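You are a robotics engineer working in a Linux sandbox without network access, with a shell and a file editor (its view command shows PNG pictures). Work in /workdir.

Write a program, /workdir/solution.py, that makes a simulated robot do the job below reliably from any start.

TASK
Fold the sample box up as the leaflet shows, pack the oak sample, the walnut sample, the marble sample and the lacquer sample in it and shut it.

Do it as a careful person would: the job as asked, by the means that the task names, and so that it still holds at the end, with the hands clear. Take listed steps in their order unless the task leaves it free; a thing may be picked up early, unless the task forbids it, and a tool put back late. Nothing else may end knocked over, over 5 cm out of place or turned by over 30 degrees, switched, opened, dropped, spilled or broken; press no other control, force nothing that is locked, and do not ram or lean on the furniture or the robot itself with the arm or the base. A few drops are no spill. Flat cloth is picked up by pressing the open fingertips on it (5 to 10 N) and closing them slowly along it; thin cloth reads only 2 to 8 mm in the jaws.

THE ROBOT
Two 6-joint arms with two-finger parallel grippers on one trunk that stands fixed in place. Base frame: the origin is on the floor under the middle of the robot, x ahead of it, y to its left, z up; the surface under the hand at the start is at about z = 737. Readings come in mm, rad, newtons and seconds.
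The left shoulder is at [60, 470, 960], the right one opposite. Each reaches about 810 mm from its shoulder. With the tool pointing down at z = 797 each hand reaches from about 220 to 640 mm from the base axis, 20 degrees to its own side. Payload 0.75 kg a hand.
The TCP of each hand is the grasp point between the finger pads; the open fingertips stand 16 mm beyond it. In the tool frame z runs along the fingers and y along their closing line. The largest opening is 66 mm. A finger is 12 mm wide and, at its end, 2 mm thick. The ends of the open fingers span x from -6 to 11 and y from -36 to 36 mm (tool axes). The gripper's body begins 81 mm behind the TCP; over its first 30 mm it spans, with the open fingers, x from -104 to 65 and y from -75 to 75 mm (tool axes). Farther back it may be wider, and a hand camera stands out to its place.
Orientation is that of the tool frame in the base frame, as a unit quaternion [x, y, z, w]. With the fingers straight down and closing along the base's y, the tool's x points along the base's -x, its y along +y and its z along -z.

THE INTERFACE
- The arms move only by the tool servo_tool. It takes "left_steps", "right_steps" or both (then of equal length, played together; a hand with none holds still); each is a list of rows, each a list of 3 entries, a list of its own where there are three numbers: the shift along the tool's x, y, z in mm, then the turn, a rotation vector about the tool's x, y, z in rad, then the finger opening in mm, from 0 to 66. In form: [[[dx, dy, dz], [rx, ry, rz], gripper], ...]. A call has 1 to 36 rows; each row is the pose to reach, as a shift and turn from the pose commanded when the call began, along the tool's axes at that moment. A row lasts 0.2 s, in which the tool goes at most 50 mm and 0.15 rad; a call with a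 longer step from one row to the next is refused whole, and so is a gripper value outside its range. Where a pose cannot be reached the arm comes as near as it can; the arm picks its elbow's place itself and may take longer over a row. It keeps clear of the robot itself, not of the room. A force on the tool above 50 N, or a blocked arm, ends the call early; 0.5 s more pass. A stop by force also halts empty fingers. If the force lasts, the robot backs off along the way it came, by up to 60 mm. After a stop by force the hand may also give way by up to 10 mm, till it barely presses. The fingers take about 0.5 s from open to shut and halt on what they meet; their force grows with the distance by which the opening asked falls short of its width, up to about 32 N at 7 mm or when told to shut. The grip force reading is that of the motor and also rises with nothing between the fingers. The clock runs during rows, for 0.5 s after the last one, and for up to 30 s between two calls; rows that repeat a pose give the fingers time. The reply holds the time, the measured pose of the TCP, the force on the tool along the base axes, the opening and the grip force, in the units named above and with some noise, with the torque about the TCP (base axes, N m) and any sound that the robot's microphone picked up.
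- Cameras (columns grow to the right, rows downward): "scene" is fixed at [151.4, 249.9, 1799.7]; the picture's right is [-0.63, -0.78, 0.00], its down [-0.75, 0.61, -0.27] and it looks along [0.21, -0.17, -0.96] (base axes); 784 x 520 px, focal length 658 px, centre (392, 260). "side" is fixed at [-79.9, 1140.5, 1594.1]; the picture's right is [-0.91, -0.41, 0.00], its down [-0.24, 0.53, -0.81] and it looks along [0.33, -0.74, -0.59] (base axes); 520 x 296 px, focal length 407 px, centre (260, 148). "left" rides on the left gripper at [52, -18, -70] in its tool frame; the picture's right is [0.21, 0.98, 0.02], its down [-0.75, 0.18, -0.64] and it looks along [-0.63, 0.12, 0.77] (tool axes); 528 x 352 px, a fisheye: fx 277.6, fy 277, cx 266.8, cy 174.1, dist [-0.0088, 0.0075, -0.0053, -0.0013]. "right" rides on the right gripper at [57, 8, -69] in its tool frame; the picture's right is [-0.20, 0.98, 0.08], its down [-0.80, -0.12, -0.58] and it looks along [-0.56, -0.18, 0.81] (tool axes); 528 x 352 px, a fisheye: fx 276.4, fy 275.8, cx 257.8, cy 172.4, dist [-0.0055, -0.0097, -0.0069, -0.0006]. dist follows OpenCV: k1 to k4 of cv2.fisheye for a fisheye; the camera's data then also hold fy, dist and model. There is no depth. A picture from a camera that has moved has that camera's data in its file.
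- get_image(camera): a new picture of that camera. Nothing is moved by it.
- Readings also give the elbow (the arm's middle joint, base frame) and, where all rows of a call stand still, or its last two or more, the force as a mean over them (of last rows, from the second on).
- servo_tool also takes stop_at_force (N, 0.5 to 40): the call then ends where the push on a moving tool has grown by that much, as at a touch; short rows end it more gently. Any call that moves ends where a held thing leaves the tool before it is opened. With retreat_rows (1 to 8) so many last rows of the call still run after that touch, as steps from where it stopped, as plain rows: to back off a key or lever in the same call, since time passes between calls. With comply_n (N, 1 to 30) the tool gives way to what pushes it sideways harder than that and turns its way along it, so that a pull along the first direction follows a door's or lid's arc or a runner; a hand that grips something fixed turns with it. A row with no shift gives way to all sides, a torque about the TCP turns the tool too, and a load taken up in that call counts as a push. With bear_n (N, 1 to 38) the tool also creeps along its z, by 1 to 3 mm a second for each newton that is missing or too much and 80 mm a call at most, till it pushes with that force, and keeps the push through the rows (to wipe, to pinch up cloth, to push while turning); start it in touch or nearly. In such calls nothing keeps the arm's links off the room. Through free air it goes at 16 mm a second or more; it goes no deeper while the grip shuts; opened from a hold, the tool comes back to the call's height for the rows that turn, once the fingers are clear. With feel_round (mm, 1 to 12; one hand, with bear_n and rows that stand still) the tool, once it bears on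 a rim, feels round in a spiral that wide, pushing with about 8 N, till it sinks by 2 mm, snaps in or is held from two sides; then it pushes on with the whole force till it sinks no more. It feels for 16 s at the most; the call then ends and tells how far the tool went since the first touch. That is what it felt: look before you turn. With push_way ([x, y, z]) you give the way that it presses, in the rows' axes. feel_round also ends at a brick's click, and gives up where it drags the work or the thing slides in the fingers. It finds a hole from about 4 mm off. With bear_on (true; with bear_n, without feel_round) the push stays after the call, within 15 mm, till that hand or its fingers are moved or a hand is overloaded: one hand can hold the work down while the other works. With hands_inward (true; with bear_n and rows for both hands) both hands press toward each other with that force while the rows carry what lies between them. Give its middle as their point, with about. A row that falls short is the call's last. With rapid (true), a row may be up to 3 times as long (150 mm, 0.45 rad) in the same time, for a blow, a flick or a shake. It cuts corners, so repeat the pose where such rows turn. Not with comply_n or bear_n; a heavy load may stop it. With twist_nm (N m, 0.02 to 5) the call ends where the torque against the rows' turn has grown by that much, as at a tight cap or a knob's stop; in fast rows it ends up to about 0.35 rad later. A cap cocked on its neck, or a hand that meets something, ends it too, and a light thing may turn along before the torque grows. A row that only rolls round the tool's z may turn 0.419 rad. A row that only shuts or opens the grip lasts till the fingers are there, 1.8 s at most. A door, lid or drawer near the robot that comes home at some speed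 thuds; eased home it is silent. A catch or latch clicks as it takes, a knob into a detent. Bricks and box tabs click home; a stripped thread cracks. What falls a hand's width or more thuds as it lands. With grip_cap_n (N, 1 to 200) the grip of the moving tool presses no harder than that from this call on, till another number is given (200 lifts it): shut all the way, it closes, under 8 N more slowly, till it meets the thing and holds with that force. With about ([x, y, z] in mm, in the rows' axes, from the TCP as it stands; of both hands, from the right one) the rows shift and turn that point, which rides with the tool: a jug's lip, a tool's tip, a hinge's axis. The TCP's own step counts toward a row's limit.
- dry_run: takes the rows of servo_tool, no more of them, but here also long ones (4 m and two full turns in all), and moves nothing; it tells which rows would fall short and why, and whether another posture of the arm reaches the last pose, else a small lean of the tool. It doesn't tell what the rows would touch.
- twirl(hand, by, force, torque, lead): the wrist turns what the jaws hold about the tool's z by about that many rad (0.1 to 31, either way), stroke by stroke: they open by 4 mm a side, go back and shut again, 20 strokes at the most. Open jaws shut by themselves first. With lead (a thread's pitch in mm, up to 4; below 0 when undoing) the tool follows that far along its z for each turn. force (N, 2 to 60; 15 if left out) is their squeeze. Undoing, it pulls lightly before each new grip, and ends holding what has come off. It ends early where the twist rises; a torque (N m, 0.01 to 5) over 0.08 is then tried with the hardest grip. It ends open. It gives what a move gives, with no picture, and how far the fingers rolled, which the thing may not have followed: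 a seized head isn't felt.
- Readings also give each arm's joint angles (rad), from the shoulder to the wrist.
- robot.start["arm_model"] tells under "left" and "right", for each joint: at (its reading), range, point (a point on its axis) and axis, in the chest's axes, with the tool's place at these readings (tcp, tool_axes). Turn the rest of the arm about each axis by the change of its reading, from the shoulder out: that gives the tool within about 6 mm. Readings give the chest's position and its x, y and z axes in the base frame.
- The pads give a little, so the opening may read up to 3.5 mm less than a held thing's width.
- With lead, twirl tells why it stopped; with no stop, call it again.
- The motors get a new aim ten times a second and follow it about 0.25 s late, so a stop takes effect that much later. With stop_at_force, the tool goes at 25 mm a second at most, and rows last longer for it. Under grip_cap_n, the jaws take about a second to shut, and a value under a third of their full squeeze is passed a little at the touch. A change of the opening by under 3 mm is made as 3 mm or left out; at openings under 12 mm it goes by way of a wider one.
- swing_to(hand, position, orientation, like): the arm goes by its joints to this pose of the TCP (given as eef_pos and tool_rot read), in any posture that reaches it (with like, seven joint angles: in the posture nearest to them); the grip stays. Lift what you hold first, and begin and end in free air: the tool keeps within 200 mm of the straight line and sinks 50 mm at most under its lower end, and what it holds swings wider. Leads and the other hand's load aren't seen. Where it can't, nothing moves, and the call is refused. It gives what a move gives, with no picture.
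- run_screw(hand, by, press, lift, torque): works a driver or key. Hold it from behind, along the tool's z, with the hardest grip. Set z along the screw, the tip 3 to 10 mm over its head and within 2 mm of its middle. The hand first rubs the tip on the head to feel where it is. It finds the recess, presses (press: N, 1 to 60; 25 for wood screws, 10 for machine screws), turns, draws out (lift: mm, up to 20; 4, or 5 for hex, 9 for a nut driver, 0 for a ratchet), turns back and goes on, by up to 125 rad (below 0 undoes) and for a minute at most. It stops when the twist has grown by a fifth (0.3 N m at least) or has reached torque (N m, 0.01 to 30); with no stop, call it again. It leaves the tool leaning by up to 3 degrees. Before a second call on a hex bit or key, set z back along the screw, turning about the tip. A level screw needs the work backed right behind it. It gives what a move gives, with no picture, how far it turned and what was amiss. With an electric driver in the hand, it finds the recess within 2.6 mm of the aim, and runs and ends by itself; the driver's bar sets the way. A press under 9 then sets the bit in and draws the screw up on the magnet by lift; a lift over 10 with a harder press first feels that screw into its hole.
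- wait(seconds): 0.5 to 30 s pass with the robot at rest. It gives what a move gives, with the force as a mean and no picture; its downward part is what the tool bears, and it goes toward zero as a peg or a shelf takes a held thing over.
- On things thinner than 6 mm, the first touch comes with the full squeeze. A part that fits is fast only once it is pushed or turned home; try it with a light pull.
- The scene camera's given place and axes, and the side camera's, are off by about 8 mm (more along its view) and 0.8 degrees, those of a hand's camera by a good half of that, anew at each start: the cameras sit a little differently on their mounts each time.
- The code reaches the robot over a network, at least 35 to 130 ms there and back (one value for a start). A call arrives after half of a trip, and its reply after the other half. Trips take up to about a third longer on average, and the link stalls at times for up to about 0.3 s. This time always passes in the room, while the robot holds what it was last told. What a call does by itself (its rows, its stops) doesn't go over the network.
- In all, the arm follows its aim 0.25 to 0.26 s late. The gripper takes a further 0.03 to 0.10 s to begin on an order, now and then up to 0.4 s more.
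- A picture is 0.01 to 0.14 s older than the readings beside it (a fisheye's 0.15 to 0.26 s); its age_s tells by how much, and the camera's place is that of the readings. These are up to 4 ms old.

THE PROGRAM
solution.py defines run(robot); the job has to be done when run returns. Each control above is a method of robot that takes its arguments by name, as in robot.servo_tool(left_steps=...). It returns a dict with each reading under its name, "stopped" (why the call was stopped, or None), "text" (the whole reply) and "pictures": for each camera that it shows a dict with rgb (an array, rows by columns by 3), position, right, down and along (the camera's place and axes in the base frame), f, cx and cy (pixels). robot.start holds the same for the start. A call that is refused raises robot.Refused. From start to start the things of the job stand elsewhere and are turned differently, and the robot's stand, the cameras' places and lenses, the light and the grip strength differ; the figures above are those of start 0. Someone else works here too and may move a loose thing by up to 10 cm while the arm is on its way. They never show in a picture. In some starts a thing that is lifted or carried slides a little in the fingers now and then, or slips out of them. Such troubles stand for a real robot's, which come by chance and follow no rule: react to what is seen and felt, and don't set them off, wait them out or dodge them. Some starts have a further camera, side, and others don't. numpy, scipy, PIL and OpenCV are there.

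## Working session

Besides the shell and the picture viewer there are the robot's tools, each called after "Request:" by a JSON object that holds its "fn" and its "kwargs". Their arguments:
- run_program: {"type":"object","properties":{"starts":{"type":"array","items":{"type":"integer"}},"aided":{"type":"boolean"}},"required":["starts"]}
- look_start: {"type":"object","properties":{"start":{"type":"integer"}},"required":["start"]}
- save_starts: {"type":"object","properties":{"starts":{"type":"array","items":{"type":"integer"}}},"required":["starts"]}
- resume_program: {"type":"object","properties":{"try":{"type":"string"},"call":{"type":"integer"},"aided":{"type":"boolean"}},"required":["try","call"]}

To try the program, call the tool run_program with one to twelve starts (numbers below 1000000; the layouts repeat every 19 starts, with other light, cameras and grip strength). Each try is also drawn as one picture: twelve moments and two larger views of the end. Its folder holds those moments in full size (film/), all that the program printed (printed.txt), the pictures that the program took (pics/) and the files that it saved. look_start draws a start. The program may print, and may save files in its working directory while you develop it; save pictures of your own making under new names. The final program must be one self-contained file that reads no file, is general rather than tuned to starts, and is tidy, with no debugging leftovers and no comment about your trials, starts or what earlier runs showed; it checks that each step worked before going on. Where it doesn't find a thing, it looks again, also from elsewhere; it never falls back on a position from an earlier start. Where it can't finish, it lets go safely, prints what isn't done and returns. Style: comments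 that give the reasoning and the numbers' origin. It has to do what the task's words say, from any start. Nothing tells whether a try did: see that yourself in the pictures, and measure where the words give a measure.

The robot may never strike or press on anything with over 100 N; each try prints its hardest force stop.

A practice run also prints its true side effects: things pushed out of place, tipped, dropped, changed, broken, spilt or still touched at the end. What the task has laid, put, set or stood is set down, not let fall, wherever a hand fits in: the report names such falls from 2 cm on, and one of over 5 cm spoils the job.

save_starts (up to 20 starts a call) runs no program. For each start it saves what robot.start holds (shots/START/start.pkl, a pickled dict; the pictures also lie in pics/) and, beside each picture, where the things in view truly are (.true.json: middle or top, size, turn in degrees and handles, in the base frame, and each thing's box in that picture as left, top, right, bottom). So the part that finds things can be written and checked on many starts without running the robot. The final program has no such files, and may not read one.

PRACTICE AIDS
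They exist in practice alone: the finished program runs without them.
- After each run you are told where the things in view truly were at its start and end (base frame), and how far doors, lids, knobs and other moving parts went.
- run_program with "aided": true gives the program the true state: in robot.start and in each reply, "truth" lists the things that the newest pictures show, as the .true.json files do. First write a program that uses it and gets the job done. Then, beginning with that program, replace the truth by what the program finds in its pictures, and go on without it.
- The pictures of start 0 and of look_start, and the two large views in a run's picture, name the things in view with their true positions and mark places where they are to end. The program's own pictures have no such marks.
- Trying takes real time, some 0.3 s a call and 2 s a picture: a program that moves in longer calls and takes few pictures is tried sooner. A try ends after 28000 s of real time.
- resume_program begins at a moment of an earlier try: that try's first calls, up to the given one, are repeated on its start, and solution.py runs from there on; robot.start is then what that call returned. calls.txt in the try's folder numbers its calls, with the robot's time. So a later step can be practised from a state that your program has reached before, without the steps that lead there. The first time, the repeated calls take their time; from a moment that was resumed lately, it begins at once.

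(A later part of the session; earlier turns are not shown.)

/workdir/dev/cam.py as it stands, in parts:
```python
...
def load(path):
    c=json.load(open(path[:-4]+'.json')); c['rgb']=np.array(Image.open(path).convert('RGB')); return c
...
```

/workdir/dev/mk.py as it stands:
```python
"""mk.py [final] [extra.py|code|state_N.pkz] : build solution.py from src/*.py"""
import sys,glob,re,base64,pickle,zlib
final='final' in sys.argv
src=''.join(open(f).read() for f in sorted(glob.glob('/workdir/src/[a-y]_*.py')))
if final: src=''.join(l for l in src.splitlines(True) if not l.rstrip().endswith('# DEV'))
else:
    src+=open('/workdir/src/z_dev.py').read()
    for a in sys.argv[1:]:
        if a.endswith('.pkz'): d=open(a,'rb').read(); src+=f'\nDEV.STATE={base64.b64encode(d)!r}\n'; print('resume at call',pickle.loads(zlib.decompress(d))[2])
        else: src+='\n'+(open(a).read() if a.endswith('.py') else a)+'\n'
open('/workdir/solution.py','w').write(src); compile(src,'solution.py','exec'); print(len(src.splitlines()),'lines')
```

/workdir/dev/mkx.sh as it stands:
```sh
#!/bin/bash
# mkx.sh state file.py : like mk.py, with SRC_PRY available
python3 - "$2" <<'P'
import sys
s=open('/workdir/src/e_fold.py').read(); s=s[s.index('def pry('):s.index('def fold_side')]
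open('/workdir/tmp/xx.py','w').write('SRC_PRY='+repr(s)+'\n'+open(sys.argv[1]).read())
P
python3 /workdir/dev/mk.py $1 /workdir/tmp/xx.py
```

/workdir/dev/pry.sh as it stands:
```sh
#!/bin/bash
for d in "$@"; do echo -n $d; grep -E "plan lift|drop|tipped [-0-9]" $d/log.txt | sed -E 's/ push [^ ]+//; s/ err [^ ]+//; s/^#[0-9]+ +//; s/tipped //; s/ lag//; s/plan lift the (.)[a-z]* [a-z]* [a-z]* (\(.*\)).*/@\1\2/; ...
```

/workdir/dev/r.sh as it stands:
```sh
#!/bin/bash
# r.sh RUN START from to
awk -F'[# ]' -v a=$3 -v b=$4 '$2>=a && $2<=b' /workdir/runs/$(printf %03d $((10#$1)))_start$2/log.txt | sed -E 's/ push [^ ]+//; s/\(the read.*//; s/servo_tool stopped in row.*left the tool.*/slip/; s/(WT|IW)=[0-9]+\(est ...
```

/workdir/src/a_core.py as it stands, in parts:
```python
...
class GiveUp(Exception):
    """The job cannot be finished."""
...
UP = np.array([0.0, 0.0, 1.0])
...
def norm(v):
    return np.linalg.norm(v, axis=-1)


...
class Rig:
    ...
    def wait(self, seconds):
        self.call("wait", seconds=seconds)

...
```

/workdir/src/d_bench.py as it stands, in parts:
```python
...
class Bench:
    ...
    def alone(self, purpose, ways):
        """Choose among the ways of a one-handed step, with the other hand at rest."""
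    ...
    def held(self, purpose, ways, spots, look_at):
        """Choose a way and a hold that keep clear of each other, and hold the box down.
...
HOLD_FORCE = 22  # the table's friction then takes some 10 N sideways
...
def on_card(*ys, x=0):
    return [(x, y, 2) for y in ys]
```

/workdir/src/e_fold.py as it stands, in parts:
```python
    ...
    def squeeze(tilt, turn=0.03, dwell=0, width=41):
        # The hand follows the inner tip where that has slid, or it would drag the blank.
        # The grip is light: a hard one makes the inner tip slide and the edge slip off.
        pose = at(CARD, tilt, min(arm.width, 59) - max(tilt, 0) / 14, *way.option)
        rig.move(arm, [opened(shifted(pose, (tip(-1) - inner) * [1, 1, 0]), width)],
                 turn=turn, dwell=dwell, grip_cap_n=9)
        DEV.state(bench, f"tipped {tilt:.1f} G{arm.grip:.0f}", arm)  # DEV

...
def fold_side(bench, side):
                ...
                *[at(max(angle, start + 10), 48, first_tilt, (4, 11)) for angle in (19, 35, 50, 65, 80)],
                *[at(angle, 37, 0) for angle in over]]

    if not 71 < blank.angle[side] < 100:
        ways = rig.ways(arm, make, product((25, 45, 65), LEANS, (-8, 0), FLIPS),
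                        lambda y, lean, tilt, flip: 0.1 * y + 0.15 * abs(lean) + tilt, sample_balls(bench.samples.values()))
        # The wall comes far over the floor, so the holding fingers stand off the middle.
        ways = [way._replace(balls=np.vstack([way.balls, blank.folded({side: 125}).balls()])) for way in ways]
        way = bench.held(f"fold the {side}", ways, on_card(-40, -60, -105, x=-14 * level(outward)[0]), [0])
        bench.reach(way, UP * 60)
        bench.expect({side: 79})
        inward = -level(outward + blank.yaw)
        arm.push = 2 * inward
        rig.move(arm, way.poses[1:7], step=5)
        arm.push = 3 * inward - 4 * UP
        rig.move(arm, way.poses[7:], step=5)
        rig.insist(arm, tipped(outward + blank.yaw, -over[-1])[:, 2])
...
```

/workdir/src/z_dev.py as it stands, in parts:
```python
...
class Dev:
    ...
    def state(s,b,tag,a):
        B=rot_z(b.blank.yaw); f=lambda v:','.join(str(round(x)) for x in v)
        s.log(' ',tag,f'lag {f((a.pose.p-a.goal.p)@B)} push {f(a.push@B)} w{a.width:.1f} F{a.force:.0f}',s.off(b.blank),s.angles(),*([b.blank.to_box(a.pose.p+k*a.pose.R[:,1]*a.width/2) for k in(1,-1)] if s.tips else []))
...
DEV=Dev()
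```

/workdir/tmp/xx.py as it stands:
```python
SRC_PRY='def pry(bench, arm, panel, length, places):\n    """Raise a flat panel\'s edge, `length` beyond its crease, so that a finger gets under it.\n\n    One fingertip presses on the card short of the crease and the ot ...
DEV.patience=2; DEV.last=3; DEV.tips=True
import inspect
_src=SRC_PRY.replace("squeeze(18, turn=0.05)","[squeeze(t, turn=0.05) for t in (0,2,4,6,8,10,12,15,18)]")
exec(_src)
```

```bash
cd /workdir && grep -n "drop" runs/108_start12/log.txt | head -2 | cut -c1-30; python3 - <<'E'
import numpy as np
np.set_printoptions(precision=1,suppress=True,linewidth=200)
for run,a,b in (('108_start12',325,333),('108_start12',348,356),('108_start13',228,235)):
    J=np.loadtxt(f'/workdir/runs/{run}/joints.txt'); J=J[(J[:,0]>=a)&(J[:,0]<=b)]
    for r0,r in zip(J,J[1:]): print(int(r[0]),'dgoal',1000*(r-r0)[[5,6,8]],'dq',1000*(r-r0)[[11,12,14]],'cmd-q',1000*(r[[17,18,20]]-r[[11,12,14]]-r[[38,39,41]]),'head',r[[23,24,26]].astype(int))
    print()
E
```

```text
85:#326   drop 3.0 lag 0,1,0 p
100:#367   drop 2.8 lag 0,3,0 
326 dgoal [ 29.7 -66.1  89. ] dq [ 28.7 -64.2  84.5] cmd-q [49.4  9.8 -9.7] head [ 1 -1  1]
327 dgoal [ -8.1  23.7 -37. ] dq [ -8.8  25.8 -40. ] cmd-q [  9.4  22.2 -12.3] head [-1  1 -1]
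328 dgoal [ 3.7 -8.   4.2] dq [ 3.6 -7.5  2.9] cmd-q [50.2  7.3 -4.4] head [ 1 -1  1]
329 dgoal [ -5.1  16.  -24.8] dq [ -9.   21.6 -26.7] cmd-q [13.4 16.1 -8.6] head [-1  1 -1]
330 dgoal [-0.3 -2.7  9.9] dq [-0.9 -4.5  7.4] cmd-q [12.6  1.6 -3.3] head [-1 -1  1]
331 dgoal [ 0.8 -2.3  2.3] dq [-1.  -6.9  5.9] cmd-q [14.5  6.2 -7. ] head [-1 -1  1]
332 dgoal [ 121.3 -235.7  336.8] dq [ 120.5 -225.7  320.3] cmd-q [56.4 -5.4 -3. ] head [ 1 -1  1]
333 dgoal [ 210.6 -318.3  389.1] dq [ 210.2 -327.6  394.3] cmd-q [ 57.3   2.5 -19.2] head [ 1 -1  1]

349 dgoal [0. 0. 0.] dq [ 3.  -4.1  1.4] cmd-q [22.9 -3.3  2.6] head [ 1 -1  1]
350 dgoal [0. 0. 0.] dq [-1.6 15.5 -0.9] cmd-q [23.8 -2.8  3.5] head [1 1 1]
351 dgoal [21.7 -8.  -8.9] dq [ 22.3 -16.5   5. ] cmd-q [ 48.2  -5.1 -18. ] head [ 1 -1 -1]
352 dgoal [-19.9  49.8 -23.6] dq [-17.8  40.7 -31.8] cmd-q [-24.3   8.7  -8.4] head [-1  1 -1]
353 dgoal [-11.4  23.5  -0.5] dq [-11.2  22.6  -5.9] cmd-q [-24.4   9.6  -3. ] head [-1  1 -1]
354 dgoal [-11.1  23.2  -0.4] dq [-12.2  22.8  -4.4] cmd-q [-23.2  10.1   1. ] head [-1  1 -1]
355 dgoal [-10.6  22.9  -0.5] dq [-13.6  31.2  -0.6] cmd-q [-20.2   1.8   1.2] head [-1  1 -1]
356 dgoal [-10.3  22.6  -0.5] dq [-8.6 20.4  2.1] cmd-q [-21.9   4.   -1.4] head [-1  1 -1]

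229 dgoal [ 30.8 -69.1  95.6] dq [ 21.6 -72.3  97.8] cmd-q [50.5  4.5 -4.1] head [ 1 -1  1]
230 dgoal [ -8.4  24.9 -39.6] dq [-11.5  30.8 -53.3] cmd-q [13.4 13.1  4.1] head [-1  1 -1]
231 dgoal [ 3.8 -8.4  4.4] dq [  5.1 -10.1  15.1] cmd-q [52.4  0.5 -0. ] head [ 1 -1  1]
232 dgoal [ -9.6  25.7 -30.9] dq [-10.3  23.1 -30.8] cmd-q [12.9 17.6 -6. ] head [-1  1 -1]
233 dgoal [ 1.1 -5.7 11.7] dq [-2.  -4.6 14.6] cmd-q [14.5  0.1 -6.5] head [-1 -1  1]
234 dgoal [-1.6  2.7 -0. ] dq [-0.2  7.8 -4.5] cmd-q [13.   9.3 -2.1] head [-1  1  1]
235 dgoal [ 109.5 -212.9  336.3] dq [ 107.3 -212.6  318.4] cmd-q [55.5 -7.   2.8] head [ 1 -1  1]
```

```bash
cd /workdir && cat > tmp/x1.py <<'E'
DEV.patience=3; DEV.last=3; DEV.tips=True
V=[(12,27),(15,30),(18,30)]
_src=SRC_PRY.replace("squeeze(18, turn=0.05)","[squeeze(t, turn=0.05) for t in (8,12,18,28)]").replace('grip_cap_n=9','grip_cap_n=V[DEV.setbacks][0]').replace('-21 * UP','-V[DEV.setbacks][1] * UP').replace('-(21 + 6','-(V[DEV.setbacks][1] + 6')
_src+="    raise GiveUp('done')\n"
exec(_src)
E
dev/mkx.sh runs/108_start13/state_3.pkz tmp/x1.py
```

```text
resume at call 400
2583 lines
```

Request:
{"fn": "resume_program", "kwargs": {"try": "108_start13", "call": 400, "aided": true}}

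```text
start 13: the program ran to its end; ended at 1030 s after 111 calls; force stops 0; side effects: none; picture: runs/110_start13/film.png
truly, at the start (base frame, mm): sample box middle [481.0, 33.0, 735.0], turned 7.0 degrees; oak sample middle [460.0, -227.0, 742.0], turned -83.0 degrees; sample box inside top [480.0, 34.0, 736.0], turned 7.0 degrees; walnut sample middle [374.0, -199.0, 742.0], turned 96.0 degrees; marble sample middle [605.0, -163.0, 742.0], turned -25.0 degrees; lacquer sample middle [304.0, -123.0, 742.0], turned -31.0 degrees; sample box inner wall middle [500.0, -131.0, 735.0], turned to 0.0 degrees (shut 90.0, open 0.0); sample box left side middle [366.0, 19.0, 735.0], turned to -0.0 degrees (shut 90.0, open 0.0); sample box left back ear middle [353.0, 128.0, 735.0], turned to 0.0 degrees (shut 90.0, open 0.0); sample box wall top middle [497.0, -105.0, 735.0], turned to 0.0 degrees (shut 90.0, open 0.0); sample box left front ear middle [379.0, -93.0, 735.0], turned to -0.0 degrees (shut 90.0, open 0.0); sample box front wall middle [494.0, -77.0, 735.0], turned to 0.0 degrees (shut 90.0, open 0.0); sample box back wall middle [467.0, 143.0, 735.0], turned to -0.0 degrees (shut 90.0, open 0.0); sample box left lid wing middle [350.0, 238.0, 735.0], turned to 0.0 degrees (shut 90.0, open 0.0); sample box right front ear middle [609.0, -65.0, 735.0], turned to 0.0 degrees (shut 90.0, open 0.0); sample box lid middle [455.0, 247.0, 735.0], turned to 0.0 degrees (shut 90.0, open 0.0)
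truly, at the end (base frame, mm): sample box middle [395.0, 82.0, 735.0], turned 4.0 degrees; oak sample middle [509.0, -273.0, 742.0], turned -65.0 degrees; sample box inside top [395.0, 83.0, 736.0], turned 4.0 degrees; walnut sample middle [287.0, -293.0, 742.0], turned 128.0 degrees; marble sample middle [589.0, -320.0, 742.0], turned -74.0 degrees; lacquer sample middle [476.0, -354.0, 742.0], turned -73.0 degrees; sample box left lid wing middle [276.0, 294.0, 735.0], turned to 0.0 degrees (shut 90.0, open 0.0); sample box lid flap middle [375.0, 398.0, 735.0], turned to 0.0 degrees (shut 90.0, open 0.0); sample box lid middle [382.0, 297.0, 735.0], turned to -0.0 degrees (shut 90.0, open 0.0); sample box left back ear middle [292.0, 185.0, 758.0], turned to -1.0 degrees (shut 90.0, open 0.0); sample box right lid wing middle [487.0, 307.0, 735.0], turned to 0.0 degrees (shut 90.0, open 0.0); sample box back wall middle [388.0, 192.0, 735.0], turned to 0.0 degrees (shut 90.0, open 0.0); sample box right back ear middle [504.0, 199.0, 735.0], turned to 0.1 degrees (shut 90.0, open 0.0); sample box left side middle [300.0, 75.0, 758.0], turned to 79.6 degrees (shut 90.0, open 0.0); sample box inner wall middle [406.0, -83.0, 735.0], turned to 0.0 degrees (shut 90.0, open 0.0); sample box left front ear middle [307.0, -37.0, 758.0], turned to -1.0 degrees (shut 90.0, open 0.0)
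truly, parts that move: sample box inner wall turns from 90 (shut) to 0 (open) degrees: 0 at the start, 0 to 0 on the way, 0 at the end; sample box left side turns from 90 (shut) to 0 (open) degrees: -0 at the start, -0 to 80 on the way, 79.6 at the end; sample box left back ear turns from 90 (shut) to 0 (open) degrees: 0 at the start, -1 to 0 on the way, -1 at the end; sample box wall top turns from 90 (shut) to 0 (open) degrees: 0 at the start, 0 to 0.1 on the way, -0 at the end; sample box left front ear turns from 90 (shut) to 0 (open) degrees: -0 at the start, -1 to -0 on the way, -1 at the end; sample box front wall turns from 90 (shut) to 0 (open) degrees: 0 at the start, 0 to 0.1 on the way, 0.1 at the end; sample box back wall turns from 90 (shut) to 0 (open) degrees: -0 at the start, -0 to 0.1 on the way, 0 at the end; sample box left lid wing turns from 90 (shut) to 0 (open) degrees: 0 at the start, 0 to 0 on the way, 0 at the end
Could not fold the right side: the right side did not come up.
```

```bash
cd /workdir && dev/r.sh 110 13 400 500 | sed -E 's/tipped //; s/ lag//'
```

```text
#400 ===== 3 fold the right side t=0
#402 plan lift the right side left (60, 10, 1) 6 6
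#408 drop 2.9 0,4,0 w65.8 F19 err 5,5,1,0 LS=80 [146.1 58.1 5.1] [80.3 57.6 4.5]
#410 -1.7 G10 0,3,0 w56.1 F20 err 4,5,1,0 [138. 57.4 2.5] [81.9 57. 4.5]
#411 -3.7 G0 1,4,1 w54.3 F34 err 4,6,1,0 [138.1 57.3 1.8] [83.9 57.1 5.2]
#412 -2.7 G0 0,4,0 w55.0 F23 err 4,6,1,0 [137.9 57.2 1.7] [83. 57.4 4.6]
#413 -2.5 G10 0,3,0 w52.7 F26 err 5,6,1,-1 [136.3 57.3 2.1] [83.7 57.4 4.4]
#414 8.0 G10 -3,4,0 w52.2 F21 err 8,6,1,-1 RS=11 [132.2 58. 10.7] [80.4 57.6 4.4]
#415 12.0 G0 -8,3,-1 w40.2 F18 err 11,6,1,-1 RS=0 [117. 57.3 11.6] [77.5 57.3 4.3]
#416 18.0 G0 -3,3,0 w39.6 F23 err 14,7,1,-1 [111.8 57.3 16.2] [73.9 57.1 4.6]
#417 28.0 G0 0,4,1 w39.1 F22 err 15,7,1,-1 [107.1 58.1 22.7] [72.4 57.7 4.7]
#418 38.0 G0 2,3,2 w39.1 F19 err 15,7,1,-1 [103.1 57.7 29.1] [72.3 57.1 5. ]
#425 look 1.00 [409. 60.] 2 err 2,2,1,0 
#425 SETBACK the right side did not come up
#430 look 1.00 [409. 60.] 2 err 2,2,1,0 
#430 plan lift the right side left (60, 5, 1) 8 8
#435 drop 3.1 -2,2,0 w65.8 F22 err 2,2,1,0 [143.9 56.2 4.2] [78.2 55.8 3.7]
#437 -1.8 G12 -1,2,0 w61.4 F23 err 2,2,1,0 [139.8 56.2 1.6] [78.4 55.9 3.7]
#438 -3.8 G0 0,2,1 w59.8 F30 err 2,2,1,0 [139.8 56.3 0.6] [80.1 56.4 4.5]
#439 -2.8 G0 -2,2,0 w60.5 F24 err 2,2,1,0 [140. 56.3 0.8] [79.6 56.6 4. ]
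#440 -2.6 G13 -3,3,0 w53.8 F23 err 6,1,1,0 [135.8 57.5 1. ] [82. 57.7 3.6]
#441 8.0 G15 -5,3,0 w53.4 F24 err 8,1,1,-1 RS=11 [132. 58.9 10.2] [79. 58.6 3.7]
#442 12.0 G14 -5,3,0 w52.9 F25 err 11,0,1,-1 RS=15 [128. 60.4 13.9] [76.1 60. 3.8]
#443 18.0 G0 -7,2,-2 w40.0 F25 err 11,0,1,-1 RS=0 [115.3 60.3 15.6] [77. 60.2 4.1]
#444 28.0 G0 -3,3,1 w39.1 F24 err 12,-1,1,-1 [110.4 61.2 22.2] [75.7 60.9 4.2]
#445 38.0 G0 -1,2,2 w38.6 F23 err 12,-1,1,-1 [105.9 61.4 28.1] [75.3 61.1 4.5]
#452 look 1.00 [397. 64.] 3 err 3,2,1,0 
#452 SETBACK the right side did not come up
#457 look 0.99 [397. 65.] 3 err 3,3,1,0 
#457 goal [404. 76. 733.8] 0
#458 plan blank right (0, 1) 7 7
#469 pushed True [ -88. -160.] to [408. 72.] 3 -1,-2,0 w22.1 F14 err -11,-7,1,-1 [ -80.5 -155.2 1.1] [ -58.5 -153.9 3. ]
#474 look 0.95 [410. 75.] 4 err 2,4,1,0 
#474 goal [404. 76. 733.8] 0
#474 plan blank right (0, -1) 28 28
#482 pushed False [ -56. -191.] to [407. 79.] 3 4,2,3 w66.0 F3 err 3,-5,1,1 [ -58.6 -117.5 11.3] [ -59.3 -182.8 1.4]
#487 look 0.96 [408. 83.] 3 err 2,3,1,0 
#488 plan lift the right side left (60, 0, 1) 18 18
#493 drop 2.9 0,2,0 w65.1 F22 err 2,3,1,0 [146.2 62. 4. ] [81.1 61.7 3. ]
#495 -1.7 G16 2,1,0 w58.7 F23 err 1,3,1,0 [141.1 61.4 1.4] [82.4 61.2 3.2]
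#496 -3.7 G0 1,2,0 w56.8 F33 err 1,3,1,0 [141.3 61.4 -0.2] [84.6 61.4 3.1]
#497 -2.7 G0 0,2,0 w57.3 F27 err 1,3,1,0 [140.8 61.6 0.2] [83.6 61.6 2.9]
#498 -2.5 G16 -1,2,0 w56.8 F20 err 2,3,1,0 [139.4 61.9 0.5] [82.6 61.8 3. ]
#499 8.0 G16 -4,3,0 w56.1 F25 err 6,3,1,0 RS=12 [134.5 63.2 10.3] [78.9 62.9 3.3]
#500 12.0 G16 -2,2,0 w55.9 F25 err 9,3,1,-1 RS=16 [130.6 64.1 14. ] [75.8 63.4 3.1]
```

```bash
cd /workdir && dev/r.sh 110 13 501 520 | sed -E 's/tipped //; s/ lag//'; grep -n "def touch" -A14 src/b_vision.py; grep -n "def height" -A8 src/b_vision.py; sed -n '/^Panel =/,/^def /p;/^PANELS/,/^RIM/p' src/b_vision.py | head -60
```

```text
#501 18.0 G0 -5,2,-3 w39.8 F23 err 8,2,1,-1 RS=2 [115.4 64. 14.7] [77.3 63.7 3.2]
#502 28.0 G0 -1,2,1 w38.9 F24 err 9,2,1,-1 [110.4 64.6 21.4] [75.9 64.3 3.4]
#503 38.0 G0 1,2,1 w38.4 F25 err 10,2,1,-1 [105.7 64.8 27.4] [75.3 64.2 3.9]
#510 look 0.97 [397. 85.] 4 err 2,3,1,0 
#510 SETBACK the right side did not come up

235:    def touch(self, point, closing, lean=0, tilt=0, flip=1, width=OPEN, finger=0):
236-        """The pose that puts a fingertip's lower corner at a point of the box frame.
237-
238-        `finger` is 1 for the one on the side of the bearing `closing`, -1 for the
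239-        other and 0 for the middle between them.
240-        """
241-        R = hand_axes(closing, lean, tilt, flip)
242-        corner = vec(-6 * np.sign(round(R[2, 0], 2)), finger * flip * width / 2, 0)
243-        return Pose(self.to_base(point - R @ corner), rot_z(self.yaw) @ R, width)
244-
245-    def pinch(self, panel, point, coming_from, lean, flip, width):
246-        """The pose of jaws round a panel; point and bearing are those in the flat blank."""
247-        R, shift = self.frames()[panel]
248-        return Pose(R @ vec(*point, CARD / 2) + shift, R @ hand_axes(coming_from, lean, -90, flip), width)
249-
224:    def height(self, panel):
225-        return self.rim()[0][RIM_OWNER == list(PANELS).index(panel), 2].max() - self.place[2]
226-
227-    def balls(self):
228-        """Small balls along the edges and across the faces of what stands off the table."""
229-        rim = self.rim()[0]
230-        lid = rim[RIM_OWNER == list(PANELS).index("lid")]
231-        points = np.vstack([rim[::2], (lid[::6] + lid.mean(axis=0)) / 2])
232-        points = points[points[:, 2] > self.place[2] + 10]
--
388:    def heights():
389-        tips = [arm.forward(reading + arm.offset) for arm, reading in touches]
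390-        return [(p[2] - 6 * abs(R[2, 0]) - blanks[0].place[2] - CARD) / 0.3 for p, R in tips]
391-
392-    goals = [arm.goal_q - arm.offset for arm in rig.arms]
393-    result = fit(sightings, apply, vec(*arm_spread * 2, 8, *[30, 30, 6, 3, 3] * len(blanks)), searches, heights)
394-    for arm, goal in zip(rig.arms, goals):
395-        arm.goal_q = goal + arm.offset
396-        arm.goal = Pose(*arm.forward(arm.goal_q), arm.goal.width)
Panel = namedtuple("Panel", "parent outward crease outline")
CARD = 3.0  # thickness; the creases lie halfway through it


def mirrored(half):
PANELS = cut_panels()
SIDES = "left side", "right side"
RIM, RIM_NORMAL, RIM_OWNER = rim_points()
```

```bash
cd /workdir && cat > tmp/x1.py <<'E'
DEV.patience=1; DEV.last=3; DEV.tips=True
V=[(16,30)]
_src=SRC_PRY.replace("    squeeze(18, turn=0.05)","""    for t in (8,11,12,13,14,15,16,17,18,20,22,24,27,30,34):
        squeeze(t, turn=0.02); rig.wait(8); DEV.state(bench,'w',arm)
        if arm.width<45: break""").replace('grip_cap_n=9','grip_cap_n=V[DEV.setbacks][0]').replace('-21 * UP','-V[DEV.setbacks][1] * UP').replace('-(21 + 6','-(V[DEV.setbacks][1] + 6').replace('spare = 7','spare = 3')
_src+="    raise GiveUp('done')\n"
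exec(_src)
Dev.angles=lambda s,k=None: 'RS=%.1f'%s.truth['right side']['now']
E
dev/mkx.sh runs/108_start13/state_3.pkz tmp/x1.py
```

```text
resume at call 400
2586 lines
```

Request:
{"fn": "resume_program", "kwargs": {"try": "108_start13", "call": 400, "aided": true}}

```text
start 13: the program ran to its end; ended at 898 s after 33 calls; force stops 0; side effects: none; picture: runs/111_start13/film.png
truly, at the start (base frame, mm): sample box middle [481.0, 33.0, 735.0], turned 7.0 degrees; oak sample middle [460.0, -227.0, 742.0], turned -83.0 degrees; sample box inside top [480.0, 34.0, 736.0], turned 7.0 degrees; walnut sample middle [374.0, -199.0, 742.0], turned 96.0 degrees; marble sample middle [605.0, -163.0, 742.0], turned -25.0 degrees; lacquer sample middle [304.0, -123.0, 742.0], turned -31.0 degrees; sample box inner wall middle [500.0, -131.0, 735.0], turned to 0.0 degrees (shut 90.0, open 0.0); sample box left side middle [366.0, 19.0, 735.0], turned to -0.0 degrees (shut 90.0, open 0.0); sample box left back ear middle [353.0, 128.0, 735.0], turned to 0.0 degrees (shut 90.0, open 0.0); sample box wall top middle [497.0, -105.0, 735.0], turned to 0.0 degrees (shut 90.0, open 0.0); sample box left front ear middle [379.0, -93.0, 735.0], turned to -0.0 degrees (shut 90.0, open 0.0); sample box front wall middle [494.0, -77.0, 735.0], turned to 0.0 degrees (shut 90.0, open 0.0); sample box back wall middle [467.0, 143.0, 735.0], turned to -0.0 degrees (shut 90.0, open 0.0); sample box left lid wing middle [350.0, 238.0, 735.0], turned to 0.0 degrees (shut 90.0, open 0.0); sample box right front ear middle [609.0, -65.0, 735.0], turned to 0.0 degrees (shut 90.0, open 0.0); sample box lid middle [455.0, 247.0, 735.0], turned to 0.0 degrees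 (shut 90.0, open 0.0)
truly, at the end (base frame, mm): sample box middle [404.0, 65.0, 735.0], turned 2.0 degrees; oak sample middle [509.0, -273.0, 742.0], turned -65.0 degrees; sample box inside top [404.0, 67.0, 736.0], turned 2.0 degrees; walnut sample middle [287.0, -293.0, 742.0], turned 128.0 degrees; marble sample middle [589.0, -320.0, 742.0], turned -74.0 degrees; lacquer sample middle [476.0, -354.0, 742.0], turned -73.0 degrees; sample box left lid wing middle [292.0, 281.0, 735.0], turned to 0.0 degrees (shut 90.0, open 0.0); sample box lid flap middle [394.0, 382.0, 735.0], turned to 0.0 degrees (shut 90.0, open 0.0); sample box lid middle [398.0, 281.0, 735.0], turned to 0.0 degrees (shut 90.0, open 0.0); sample box left back ear middle [305.0, 172.0, 758.0], turned to -1.0 degrees (shut 90.0, open 0.0); sample box back wall middle [401.0, 176.0, 735.0], turned to -0.0 degrees (shut 90.0, open 0.0); sample box right lid wing middle [503.0, 288.0, 735.0], turned to 0.0 degrees (shut 90.0, open 0.0); sample box left side middle [309.0, 62.0, 758.0], turned to 79.8 degrees (shut 90.0, open 0.0); sample box right back ear middle [516.0, 179.0, 736.0], turned to 0.0 degrees (shut 90.0, open 0.0); sample box inner wall middle [410.0, -100.0, 735.0], turned to 0.0 degrees (shut 90.0, open 0.0); sample box left front ear middle [312.0, -51.0, 758.0], turned to -1.0 degrees (shut 90.0, open 0.0)
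truly, parts that move: sample box inner wall turns from 90 (shut) to 0 (open) degrees: 0 at the start, 0 to 0 on the way, 0 at the end; sample box left side turns from 90 (shut) to 0 (open) degrees: -0 at the start, -0 to 80 on the way, 79.8 at the end; sample box left back ear turns from 90 (shut) to 0 (open) degrees: 0 at the start, -1 to 0 on the way, -1 at the end; sample box wall top turns from 90 (shut) to 0 (open) degrees: 0 at the start, 0 to 0.1 on the way, 0.1 at the end; sample box left front ear turns from 90 (shut) to 0 (open) degrees: -0 at the start, -1 to -0 on the way, -1 at the end; sample box front wall turns from 90 (shut) to 0 (open) degrees: 0 at the start, 0 to 0.1 on the way, 0.1 at the end; sample box back wall turns from 90 (shut) to 0 (open) degrees: -0 at the start, -0 to 0.1 on the way, -0 at the end; sample box left lid wing turns from 90 (shut) to 0 (open) degrees: 0 at the start, 0 to 0 on the way, 0 at the end
Could not fold the right side: the right side did not come up.
```

```bash
cd /workdir && dev/r.sh 111 13 400 500 | sed -E 's/tipped //; s/ lag//'
```

```text
#400 ===== 3 fold the right side t=0
#402 plan lift the right side left (60, 10, 1) 9 9
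#409 drop 2.8 -3,2,0 w65.8 F21 err 5,5,1,0 RS=0.0 [139.2 56.1 4.9] [73.4 55.8 4.4]
#411 -1.6 G15 1,2,0 w59.8 F17 err 4,5,1,0 RS=0.7 [137.2 56.4 2.5] [77.5 56.2 4.4]
#412 -3.6 G0 0,2,1 w57.5 F39 err 5,4,1,0 RS=-0.0 [137.5 56.5 1.4] [80.1 56.7 5.2]
#413 -2.6 G0 -2,2,0 w58.4 F25 err 5,4,1,0 RS=-0.0 [137.6 56.6 1.6] [79.3 57. 4.7]
#414 -2.4 G15 -2,2,0 w52.2 F27 err 7,4,1,0 RS=0.1 [134.8 57.3 1.9] [82.7 57.6 4.4]
#415 8.0 G14 -3,2,0 w52.0 F26 err 8,5,1,-1 RS=10.8 [132.5 58.4 10.7] [80.8 58.1 4.5]
#416 w -4,3,0 w51.8 F26 err 8,5,1,-1 RS=10.7 [132. 58.6 10.7] [80.5 58.1 4.6]
#417 11.0 G16 -4,2,0 w51.5 F26 err 10,4,1,-1 RS=14.0 [129.1 59. 13.3] [78.4 58.7 4.5]
#418 w -4,2,0 w51.3 F26 err 11,4,1,-1 RS=13.9 [128.6 58.8 13.3] [78. 58.5 4.5]
#419 12.0 G15 -3,3,0 w51.3 F26 err 13,4,1,-1 RS=14.6 [126.6 59.9 14.2] [76.2 59.4 4.6]
#420 w -4,3,0 w51.3 F25 err 14,4,1,-1 RS=14.5 [125.9 59.8 14. ] [75.5 59.4 4.4]
#421 13.0 G15 -3,2,0 w51.1 F26 err 15,3,1,-1 RS=15.1 [123.7 60.2 15. ] [73.6 59.8 4.6]
#422 w -4,2,0 w50.8 F25 err 16,3,1,-1 RS=15.0 [123. 60.2 14.8] [73.3 59.9 4.4]
#423 14.0 G13 -2,3,0 w50.8 F27 err 17,3,1,-1 RS=16.2 [121.8 60.9 15.8] [72.3 60.4 4.6]
#424 w -5,3,-1 w41.9 F20 err 22,2,1,-1 RS=1.9 [115.1 61.3 13.6] [74.2 61.2 4.2]
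#425 38.0 G0 0,1,0 w39.1 F23 err 21,3,1,-1 RS=1.9 [106.1 60.7 28.4] [75.2 60.3 4.4]
#432 look 1.00 [406. 67.] 2 err 2,2,1,0 RS=2.7
#432 SETBACK the right side did not come up
```

```bash
cd /workdir && cat > tmp/x1.py <<'E'
DEV.patience=2; DEV.last=3; DEV.tips=True
V=[(18,27,12),(24,27,18)]
_src=SRC_PRY.replace("squeeze(18, turn=0.05)","[squeeze(t, turn=0.05) for t in (10,18,28)]").replace('grip_cap_n=9','grip_cap_n=V[DEV.setbacks][0] if arm.push[:2].any() else 9').replace('-(21 + 6','-(V[DEV.setbacks][1] + 6').replace('- 4 * away','- V[DEV.setbacks][2] * away').replace('spare = 7','spare = 5')
_src=_src.replace('bench.alone(','bench.held(').replace('+ [0, 0, 0, 5]))','+ [0, 0, 0, 5]), on_card(-40,-60,-105), [0])')
_src+="    raise GiveUp('done')\n"
exec(_src)
Dev.angles=lambda s,k=None: 'RS=%.1f'%s.truth['right side']['now']
E
dev/mkx.sh runs/108_start13/state_3.pkz tmp/x1.py
```

```text
resume at call 400
2585 lines
```

Request:
{"fn": "resume_program", "kwargs": {"try": "108_start13", "call": 400, "aided": true}}

```text
start 13: the program ran to its end; ended at 977 s after 82 calls; force stops 0; side effects: none; picture: runs/112_start13/film.png
truly, at the start (base frame, mm): sample box middle [481.0, 33.0, 735.0], turned 7.0 degrees; oak sample middle [460.0, -227.0, 742.0], turned -83.0 degrees; sample box inside top [480.0, 34.0, 736.0], turned 7.0 degrees; walnut sample middle [374.0, -199.0, 742.0], turned 96.0 degrees; marble sample middle [605.0, -163.0, 742.0], turned -25.0 degrees; lacquer sample middle [304.0, -123.0, 742.0], turned -31.0 degrees; sample box inner wall middle [500.0, -131.0, 735.0], turned to 0.0 degrees (shut 90.0, open 0.0); sample box left side middle [366.0, 19.0, 735.0], turned to -0.0 degrees (shut 90.0, open 0.0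); sample box left back ear middle [353.0, 128.0, 735.0], turned to 0.0 degrees (shut 90.0, open 0.0); sample box wall top middle [497.0, -105.0, 735.0], turned to 0.0 degrees (shut 90.0, open 0.0); sample box left front ear middle [379.0, -93.0, 735.0], turned to -0.0 degrees (shut 90.0, open 0.0); sample box front wall middle [494.0, -77.0, 735.0], turned to 0.0 degrees (shut 90.0, open 0.0); sample box back wall middle [467.0, 143.0, 735.0], turned to -0.0 degrees (shut 90.0, open 0.0); sample box left lid wing middle [350.0, 238.0, 735.0], turned to 0.0 degrees (shut 90.0, open 0.0); sample box right front ear middle [609.0, -65.0, 735.0], turned to 0.0 degrees (shut 90.0, open 0.0); sample box lid middle [455.0, 247.0, 735.0], turned to 0.0 degrees (shut 90.0, open 0.0)
truly, at the end (base frame, mm): sample box middle [379.0, 51.0, 735.0], turned 11.0 degrees; oak sample middle [509.0, -273.0, 742.0], turned -65.0 degrees; sample box inside top [379.0, 53.0, 736.0], turned 11.0 degrees; walnut sample middle [287.0, -293.0, 742.0], turned 128.0 degrees; marble sample middle [589.0, -320.0, 742.0], turned -74.0 degrees; lacquer sample middle [476.0, -354.0, 742.0], turned -73.0 degrees; sample box lid flap middle [317.0, 362.0, 735.0], turned to 0.0 degrees (shut 90.0, open 0.0); sample box lid middle [337.0, 263.0, 735.0], turned to -0.1 degrees (shut 90.0, open 0.0); sample box left lid wing middle [233.0, 245.0, 735.0], turned to 0.0 degrees (shut 90.0, open 0.0); sample box right lid wing middle [440.0, 287.0, 735.0], turned to 0.0 degrees (shut 90.0, open 0.0); sample box left back ear middle [263.0, 140.0, 758.0], turned to -0.9 degrees (shut 90.0, open 0.0); sample box back wall middle [358.0, 160.0, 735.0], turned to 0.1 degrees (shut 90.0, open 0.0); sample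 box right back ear middle [469.0, 182.0, 744.0], turned to 0.2 degrees (shut 90.0, open 0.0); sample box left front ear middle [307.0, -78.0, 758.0], turned to -1.0 degrees (shut 90.0, open 0.0); sample box inner wall middle [412.0, -111.0, 735.0], turned to 0.0 degrees (shut 90.0, open 0.0); sample box wall top middle [407.0, -84.0, 735.0], turned to 0.1 degrees (shut 90.0, open 0.0)
truly, parts that move: sample box inner wall turns from 90 (shut) to 0 (open) degrees: 0 at the start, 0 to 0 on the way, 0 at the end; sample box left side turns from 90 (shut) to 0 (open) degrees: -0 at the start, -0 to 80 on the way, 79.7 at the end; sample box left back ear turns from 90 (shut) to 0 (open) degrees: 0 at the start, -1 to 0 on the way, -0.9 at the end; sample box wall top turns from 90 (shut) to 0 (open) degrees: 0 at the start, 0 to 0.1 on the way, 0.1 at the end; sample box left front ear turns from 90 (shut) to 0 (open) degrees: -0 at the start, -1 to -0 on the way, -1 at the end; sample box front wall turns from 90 (shut) to 0 (open) degrees: 0 at the start, 0 to 0.1 on the way, 0.1 at the end; sample box back wall turns from 90 (shut) to 0 (open) degrees: -0 at the start, -0 to 0.1 on the way, 0.1 at the end; sample box left lid wing turns from 90 (shut) to 0 (open) degrees: 0 at the start, 0 to 0 on the way, 0 at the end
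Could not fold the right side: done.
```

```bash
cd /workdir && dev/r.sh 112 13 400 500 | sed -E 's/tipped //; s/ lag//'
```

```text
#400 ===== 3 fold the right side t=0
#400 plan lift the right side left (60, 10, 1) 8 -12
#400 held lift the right side (60, 10, 1) 8 ((0, -40, 2), 0, 40, -1, 66.0) 28 8 False
#411 look 0.97 [423. 66.] 2 err 2,3,1,1 RS=0.0
#417 drop 2.5 -3,4,0 w66.0 F17 err 2,3,1,1 RS=0.0 [141.8 57.9 4.5] [75.8 57.4 4.2]
#419 -1.3 G9 0,3,0 w64.4 F20 err 2,3,1,1 RS=1.1 [140.6 57.2 2.9] [76.2 57.2 4.2]
#420 -0.4 G9 0,3,0 w64.4 F21 err 2,3,1,1 RS=2.5 [140.6 57.4 4. ] [76.2 57.2 4.2]
#421 -3.3 G0 2,4,1 w61.6 F24 err 2,3,1,1 RS=-0.0 [140.3 58.1 1.6] [78.8 58.1 4.6]
#422 -2.3 G5 -2,4,0 w63.0 F30 err 3,3,1,1 RS=0.0 [140.1 58.3 1.9] [77.2 59.1 4.5]
#423 -2.1 G12 -1,6,0 w53.6 F20 err 6,1,1,-1 RS=0.1 [134.6 62.2 1.9] [81.1 62. 4.3]
#424 10.0 G16 -5,6,0 w53.1 F26 err 8,1,1,-1 RS=12.9 [130.8 64.9 12.3] [78.3 64. 4.5]
#425 18.0 G0 -9,5,-2 w39.1 F26 err 10,0,1,-2 RS=4.0 [115. 65.7 15.6] [77.6 66. 4.4]
#426 28.0 G0 -2,4,1 w38.4 F27 err 10,0,1,-2 RS=4.0 [110.9 66.8 22.3] [76.7 66.6 4.7]
#427 38.0 G0 -1,3,2 w38.4 F24 err 10,0,1,-2 RS=4.0 [106.9 67.1 28. ] [76.5 66.8 4.6]
#437 look 0.97 [416. 69.] 5 err 3,3,1,1 RS=4.0
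#437 SETBACK the right side did not come up
#445 look 0.98 [417. 66.] 4 err 2,3,1,0 RS=4.0
#445 plan lift the right side left (60, 5, 1) 13 13
#445 held lift the right side (60, 5, 1) 13 ((0, -40, 2), 0, 50, -1, 66.0) 10 13 False
#456 look 0.99 [417. 66.] 4 err 2,3,1,0 RS=4.0
#462 drop 2.9 -2,1,0 w65.8 F19 err 2,3,1,0 RS=4.0 [142.4 55. 3.7] [76.6 54.8 3.5]
#464 -1.7 G9 1,1,0 w63.2 F22 err 2,3,1,0 RS=4.7 [140.1 54.9 1.7] [76.9 54.8 3.5]
#465 -3.7 G0 1,2,1 w61.6 F29 err 3,3,1,0 RS=3.6 [139.6 55.7 0.2] [78.1 55.8 4.1]
#466 -2.7 G5 -4,2,0 w64.6 F31 err 4,3,1,-1 RS=3.5 [137.3 56.5 0.7] [72.8 57. 4.5]
#467 -2.5 G13 -8,2,0 w44.6 F24 err 19,6,1,-4 RS=3.4 [118.6 58.5 0.8] [74.1 58.5 3.6]
#468 10.0 G13 -11,1,0 w44.6 F30 err 28,8,1,-5 RS=14.7 [108.2 58.8 9.8] [64. 58.1 3.9]
#469 18.0 G13 -8,2,0 w44.6 F30 err 34,9,1,-6 RS=23.6 [99.8 59.5 17. ] [57. 58.3 4.4]
#470 28.0 G13 -5,2,1 w44.6 F29 err 37,10,1,-7 RS=34.6 [92.6 59.6 24.9] [52.9 58.4 4.6]
#471 38.0 G13 -1,1,2 w44.6 F28 err 37,10,1,-7 RS=45.4 [87.5 58.8 32.1] [52.1 58.1 5. ]
#479 look 0.99 [382. 54.] 12 err 3,2,1,1 RS=22.4
```

```bash
cd /workdir && grep -E "over .*[LR]S=1[0-9][0-9]" runs/108_*/log.txt runs/102_*/log.txt | sed -E 's/runs.//; s/.log.txt//; s/ err [^ ]+//; s/  +/ /g' | cut -c1-90; grep -E "tipped 38" runs/108_start13/log.txt | head -0; ls runs/112_start13/pics | head -20; sed -n '15,30p' runs/112_start13/calls.txt | cut -c1-200 | tail -3
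```

```text
108_start11:#238 over lag -1,0,0 push 3,0,-4 w60.8 F15 LS=135
108_start11:#284 over lag 2,3,-2 push -4,0,-5 w61.0 F18 RS=134
108_start12:#393 over lag -1,-1,0 push 3,0,-4 w60.8 F17 LS=136
108_start12:#439 over lag 2,5,-1 push -3,0,-4 w60.8 F15 RS=130
108_start13:#391 over lag -2,0,-1 push 3,0,-4 w60.3 F16 LS=134
108_start5:#381 over lag 1,-1,1 push 4,0,-5 w60.0 F11 LS=132
108_start5:#433 over lag 2,1,-1 push -5,0,-6 w61.0 F13 RS=135
108_start8:#221 over lag -1,-1,0 push 3,0,-4 w60.9 F18 LS=136
108_start8:#302 over lag 0,-1,1 push -5,0,-6 w60.9 F14 RS=135
102_start10:#356 over lag -1,-2,1 push 3,0,-4 w60.4 F15 LS=134
102_start10:#417 over lag 1,2,0 push -4,0,-5 w60.8 F10 RS=135
102_start4:#180 over lag 0,0,1 push 4,0,-5 w60.5 F16 LS=136 LFE=-3 LBE=-3
102_start4:#223 over lag 4,6,-3 push -3,0,-4 w61.0 F19 RS=129
102_start7:#248 over lag -2,1,-1 push 3,0,-4 w60.9 F20 LS=135
102_start7:#322 over lag 2,1,0 push -5,0,-6 w60.9 F18 RS=135
102_start8:#209 over lag -3,1,-1 push 3,0,-4 w60.9 F18 LS=136
102_start8:#304 over lag 2,1,0 push -4,0,-5 w60.9 F17 RS=134
453_left.json
453_left.png
461_left.json
461_left.png
464_left.json
464_left.png
488_left.json
488_left.png
491_left.json
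491_left.png
498_left.json
498_left.png
500_left.json
500_left.png
509_left.json
509_left.png
511_left.json
511_left.png
533_left.json
533_left.png
28 55.0 s servo_tool
29 55.0 s get_image
30 57.9 s servo_tool
```

```bash
cd /workdir && sed -n '/^def cut_panels/,/^def rim_points/p' src/b_vision.py; python3 - <<'E'
import json,glob
for f in glob.glob('/workdir/shots/13/pics/*scene*.true.json'):
    for t in json.load(open(f))['things']:
        if 'box' in t['name'] and 'left' not in t['name']: print(t['name'][11:],t.get('size'),end='; ')
E
```

```text
def cut_panels():
    panels = {
        "floor": Panel(None, 0, 0, mirrored([(91.5, -86.5), (91.5, 86.5)])),
        "front wall": Panel("floor", -90, 86.5, mirrored([(91.5, -134.6), (91.5, -86.5)])),
        "wall top": Panel("front wall", -90, 134.6, mirrored([(88.5, -141.5), (88.5, -134.6)])),
        "inner wall": Panel("wall top", -90, 141.5, mirrored(
            [(32, -188), (35, -191), (65, -191), (68, -188), (86, -188), (88.5, -141.5)])),
        "back wall": Panel("floor", 90, 86.5, mirrored([(91.5, 86.5), (91.5, 134.5)])),
        "lid": Panel("back wall", 90, 134.5, mirrored([(88.5, 134.5), (88.5, 297)])),
        "flap": Panel("lid", 90, 297, mirrored([(82.3, 297), (70.5, 336.5)])),
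    }
    pairs = {
        "side": Panel("floor", 0, 91.5, [(91.5, -83), (139.5, -83), (139.5, 83), (91.5, 83)]),
        "front ear": Panel("side", -90, 83, [(93.5, -143.7), (127, -143.7), (137.5, -123),
                                             (137.5, -83), (93.5, -83)]),
        "back ear": Panel("side", 90, 83, [(93.5, 83), (137.5, 83), (137.5, 120),
                                           (127, 137.7), (93.5, 137.7)]),
        "wing": Panel("lid", 0, 87, [(87, 140), (97, 143), (106, 151), (115, 162),
                                     (127, 182), (127, 275), (87, 290)]),
    }
    for name, (parent, outward, crease, outline) in pairs.items():
        for which in ("right ", "left "):
            panels[which + name] = Panel(which + parent if parent in pairs else parent,
                                         outward, crease, outline)
            outward, outline = wrap(180 - outward), [(-x, y) for x, y in outline[::-1]]
    return panels


def rim_points():
 [183.0, 173.0, 3.0]; inside [156.0, 136.0]; inner wall None; wall top None; front wall None; back wall None; right front ear None; lid None; 
```

View /workdir/runs/112_start13/pics/464_left.png

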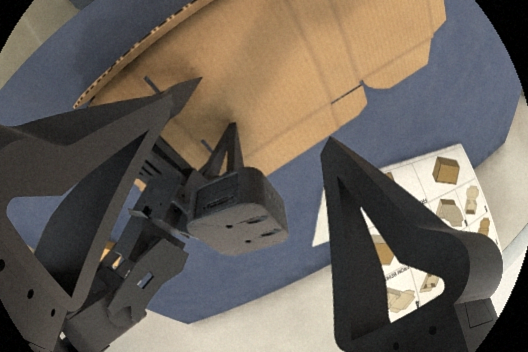

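```bash
cd /workdir && cat > tmp/x1.py <<'E'
DEV.patience=2; DEV.last=3; DEV.tips=True; HOLD_FORCE=26
V=[(18,30,20),(22,34,24)]
_src=SRC_PRY.replace("squeeze(18, turn=0.05)","[squeeze(t, turn=0.05) for t in (12,18,28)]").replace('grip_cap_n=9','grip_cap_n=V[DEV.setbacks][0] if norm(arm.push[:2])>5 else 9').replace("    squeeze(tilt - 0.8, dwell=4)\n","    squeeze(tilt - 0.8, dwell=4)\n    arm.push=-(V[DEV.setbacks][1]+6)*UP-V[DEV.setbacks][2]*away\n    squeeze(2,dwell=2)\n").replace('spare = 7','spare = 6')
_src=_src.replace('bench.alone(','bench.held(').replace('+ [0, 0, 0, 5]))','+ [0, 0, 0, 5]), on_card(40,20,0,-20,-40,x=-50), [0])')
_src+="    raise GiveUp('done')\n"
exec(_src)
Dev.angles=lambda s,k=None: 'RS=%.1f'%s.truth['right side']['now']
E
dev/mkx.sh runs/108_start13/state_3.pkz tmp/x1.py
```

```text
resume at call 400
2585 lines
```

Request:
{"fn": "resume_program", "kwargs": {"try": "108_start13", "call": 400, "aided": true}}

```text
start 13: the program ran to its end; ended at 1079 s after 140 calls; force stops 0; side effects: none; picture: runs/113_start13/film.png
truly, at the start (base frame, mm): sample box middle [481.0, 33.0, 735.0], turned 7.0 degrees; oak sample middle [460.0, -227.0, 742.0], turned -83.0 degrees; sample box inside top [480.0, 34.0, 736.0], turned 7.0 degrees; walnut sample middle [374.0, -199.0, 742.0], turned 96.0 degrees; marble sample middle [605.0, -163.0, 742.0], turned -25.0 degrees; lacquer sample middle [304.0, -123.0, 742.0], turned -31.0 degrees; sample box inner wall middle [500.0, -131.0, 735.0], turned to 0.0 degrees (shut 90.0, open 0.0); sample box left side middle [366.0, 19.0, 735.0], turned to -0.0 degrees (shut 90.0, open 0.0); sample box left back ear middle [353.0, 128.0, 735.0], turned to 0.0 degrees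 (shut 90.0, open 0.0); sample box wall top middle [497.0, -105.0, 735.0], turned to 0.0 degrees (shut 90.0, open 0.0); sample box left front ear middle [379.0, -93.0, 735.0], turned to -0.0 degrees (shut 90.0, open 0.0); sample box front wall middle [494.0, -77.0, 735.0], turned to 0.0 degrees (shut 90.0, open 0.0); sample box back wall middle [467.0, 143.0, 735.0], turned to -0.0 degrees (shut 90.0, open 0.0); sample box left lid wing middle [350.0, 238.0, 735.0], turned to 0.0 degrees (shut 90.0, open 0.0); sample box right front ear middle [609.0, -65.0, 735.0], turned to 0.0 degrees (shut 90.0, open 0.0); sample box lid middle [455.0, 247.0, 735.0], turned to 0.0 degrees (shut 90.0, open 0.0)
truly, at the end (base frame, mm): sample box middle [397.0, 67.0, 735.0], turned 6.0 degrees; oak sample middle [509.0, -273.0, 742.0], turned -65.0 degrees; sample box inside top [397.0, 69.0, 736.0], turned 6.0 degrees; walnut sample middle [287.0, -293.0, 742.0], turned 128.0 degrees; marble sample middle [589.0, -320.0, 742.0], turned -74.0 degrees; lacquer sample middle [476.0, -354.0, 742.0], turned -73.0 degrees; sample box lid flap middle [365.0, 383.0, 735.0], turned to 0.0 degrees (shut 90.0, open 0.0); sample box left lid wing middle [270.0, 275.0, 735.0], turned to 0.0 degrees (shut 90.0, open 0.0); sample box lid middle [375.0, 282.0, 735.0], turned to 0.0 degrees (shut 90.0, open 0.0); sample box left back ear middle [285.0, 166.0, 756.0], turned to -0.1 degrees (shut 90.0, open 0.0); sample box right lid wing middle [480.0, 296.0, 735.0], turned to 0.0 degrees (shut 90.0, open 0.0); sample box back wall middle [386.0, 177.0, 735.0], turned to -0.0 degrees (shut 90.0, open 0.0); sample box right back ear middle [500.0, 188.0, 739.0], turned to 1.1 degrees (shut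 90.0, open 0.0); sample box left side middle [295.0, 57.0, 757.0], turned to 64.4 degrees (shut 90.0, open 0.0); sample box left front ear middle [306.0, -55.0, 756.0], turned to -1.0 degrees (shut 90.0, open 0.0); sample box inner wall middle [413.0, -97.0, 735.0], turned to 0.0 degrees (shut 90.0, open 0.0)
truly, parts that move: sample box inner wall turns from 90 (shut) to 0 (open) degrees: 0 at the start, 0 to 0 on the way, 0 at the end; sample box left side turns from 90 (shut) to 0 (open) degrees: -0 at the start, -0 to 80 on the way, 64.4 at the end; sample box left back ear turns from 90 (shut) to 0 (open) degrees: 0 at the start, -1 to 0 on the way, -0.1 at the end; sample box wall top turns from 90 (shut) to 0 (open) degrees: 0 at the start, 0 to 0.3 on the way, 0.1 at the end; sample box left front ear turns from 90 (shut) to 0 (open) degrees: -0 at the start, -1 to -0 on the way, -1 at the end; sample box front wall turns from 90 (shut) to 0 (open) degrees: 0 at the start, -0.1 to 0.2 on the way, 0.1 at the end; sample box back wall turns from 90 (shut) to 0 (open) degrees: -0 at the start, -0 to 0.1 on the way, -0 at the end; sample box left lid wing turns from 90 (shut) to 0 (open) degrees: 0 at the start, 0 to 0 on the way, 0 at the end
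Could not fold the right side: the right side did not come up.
```

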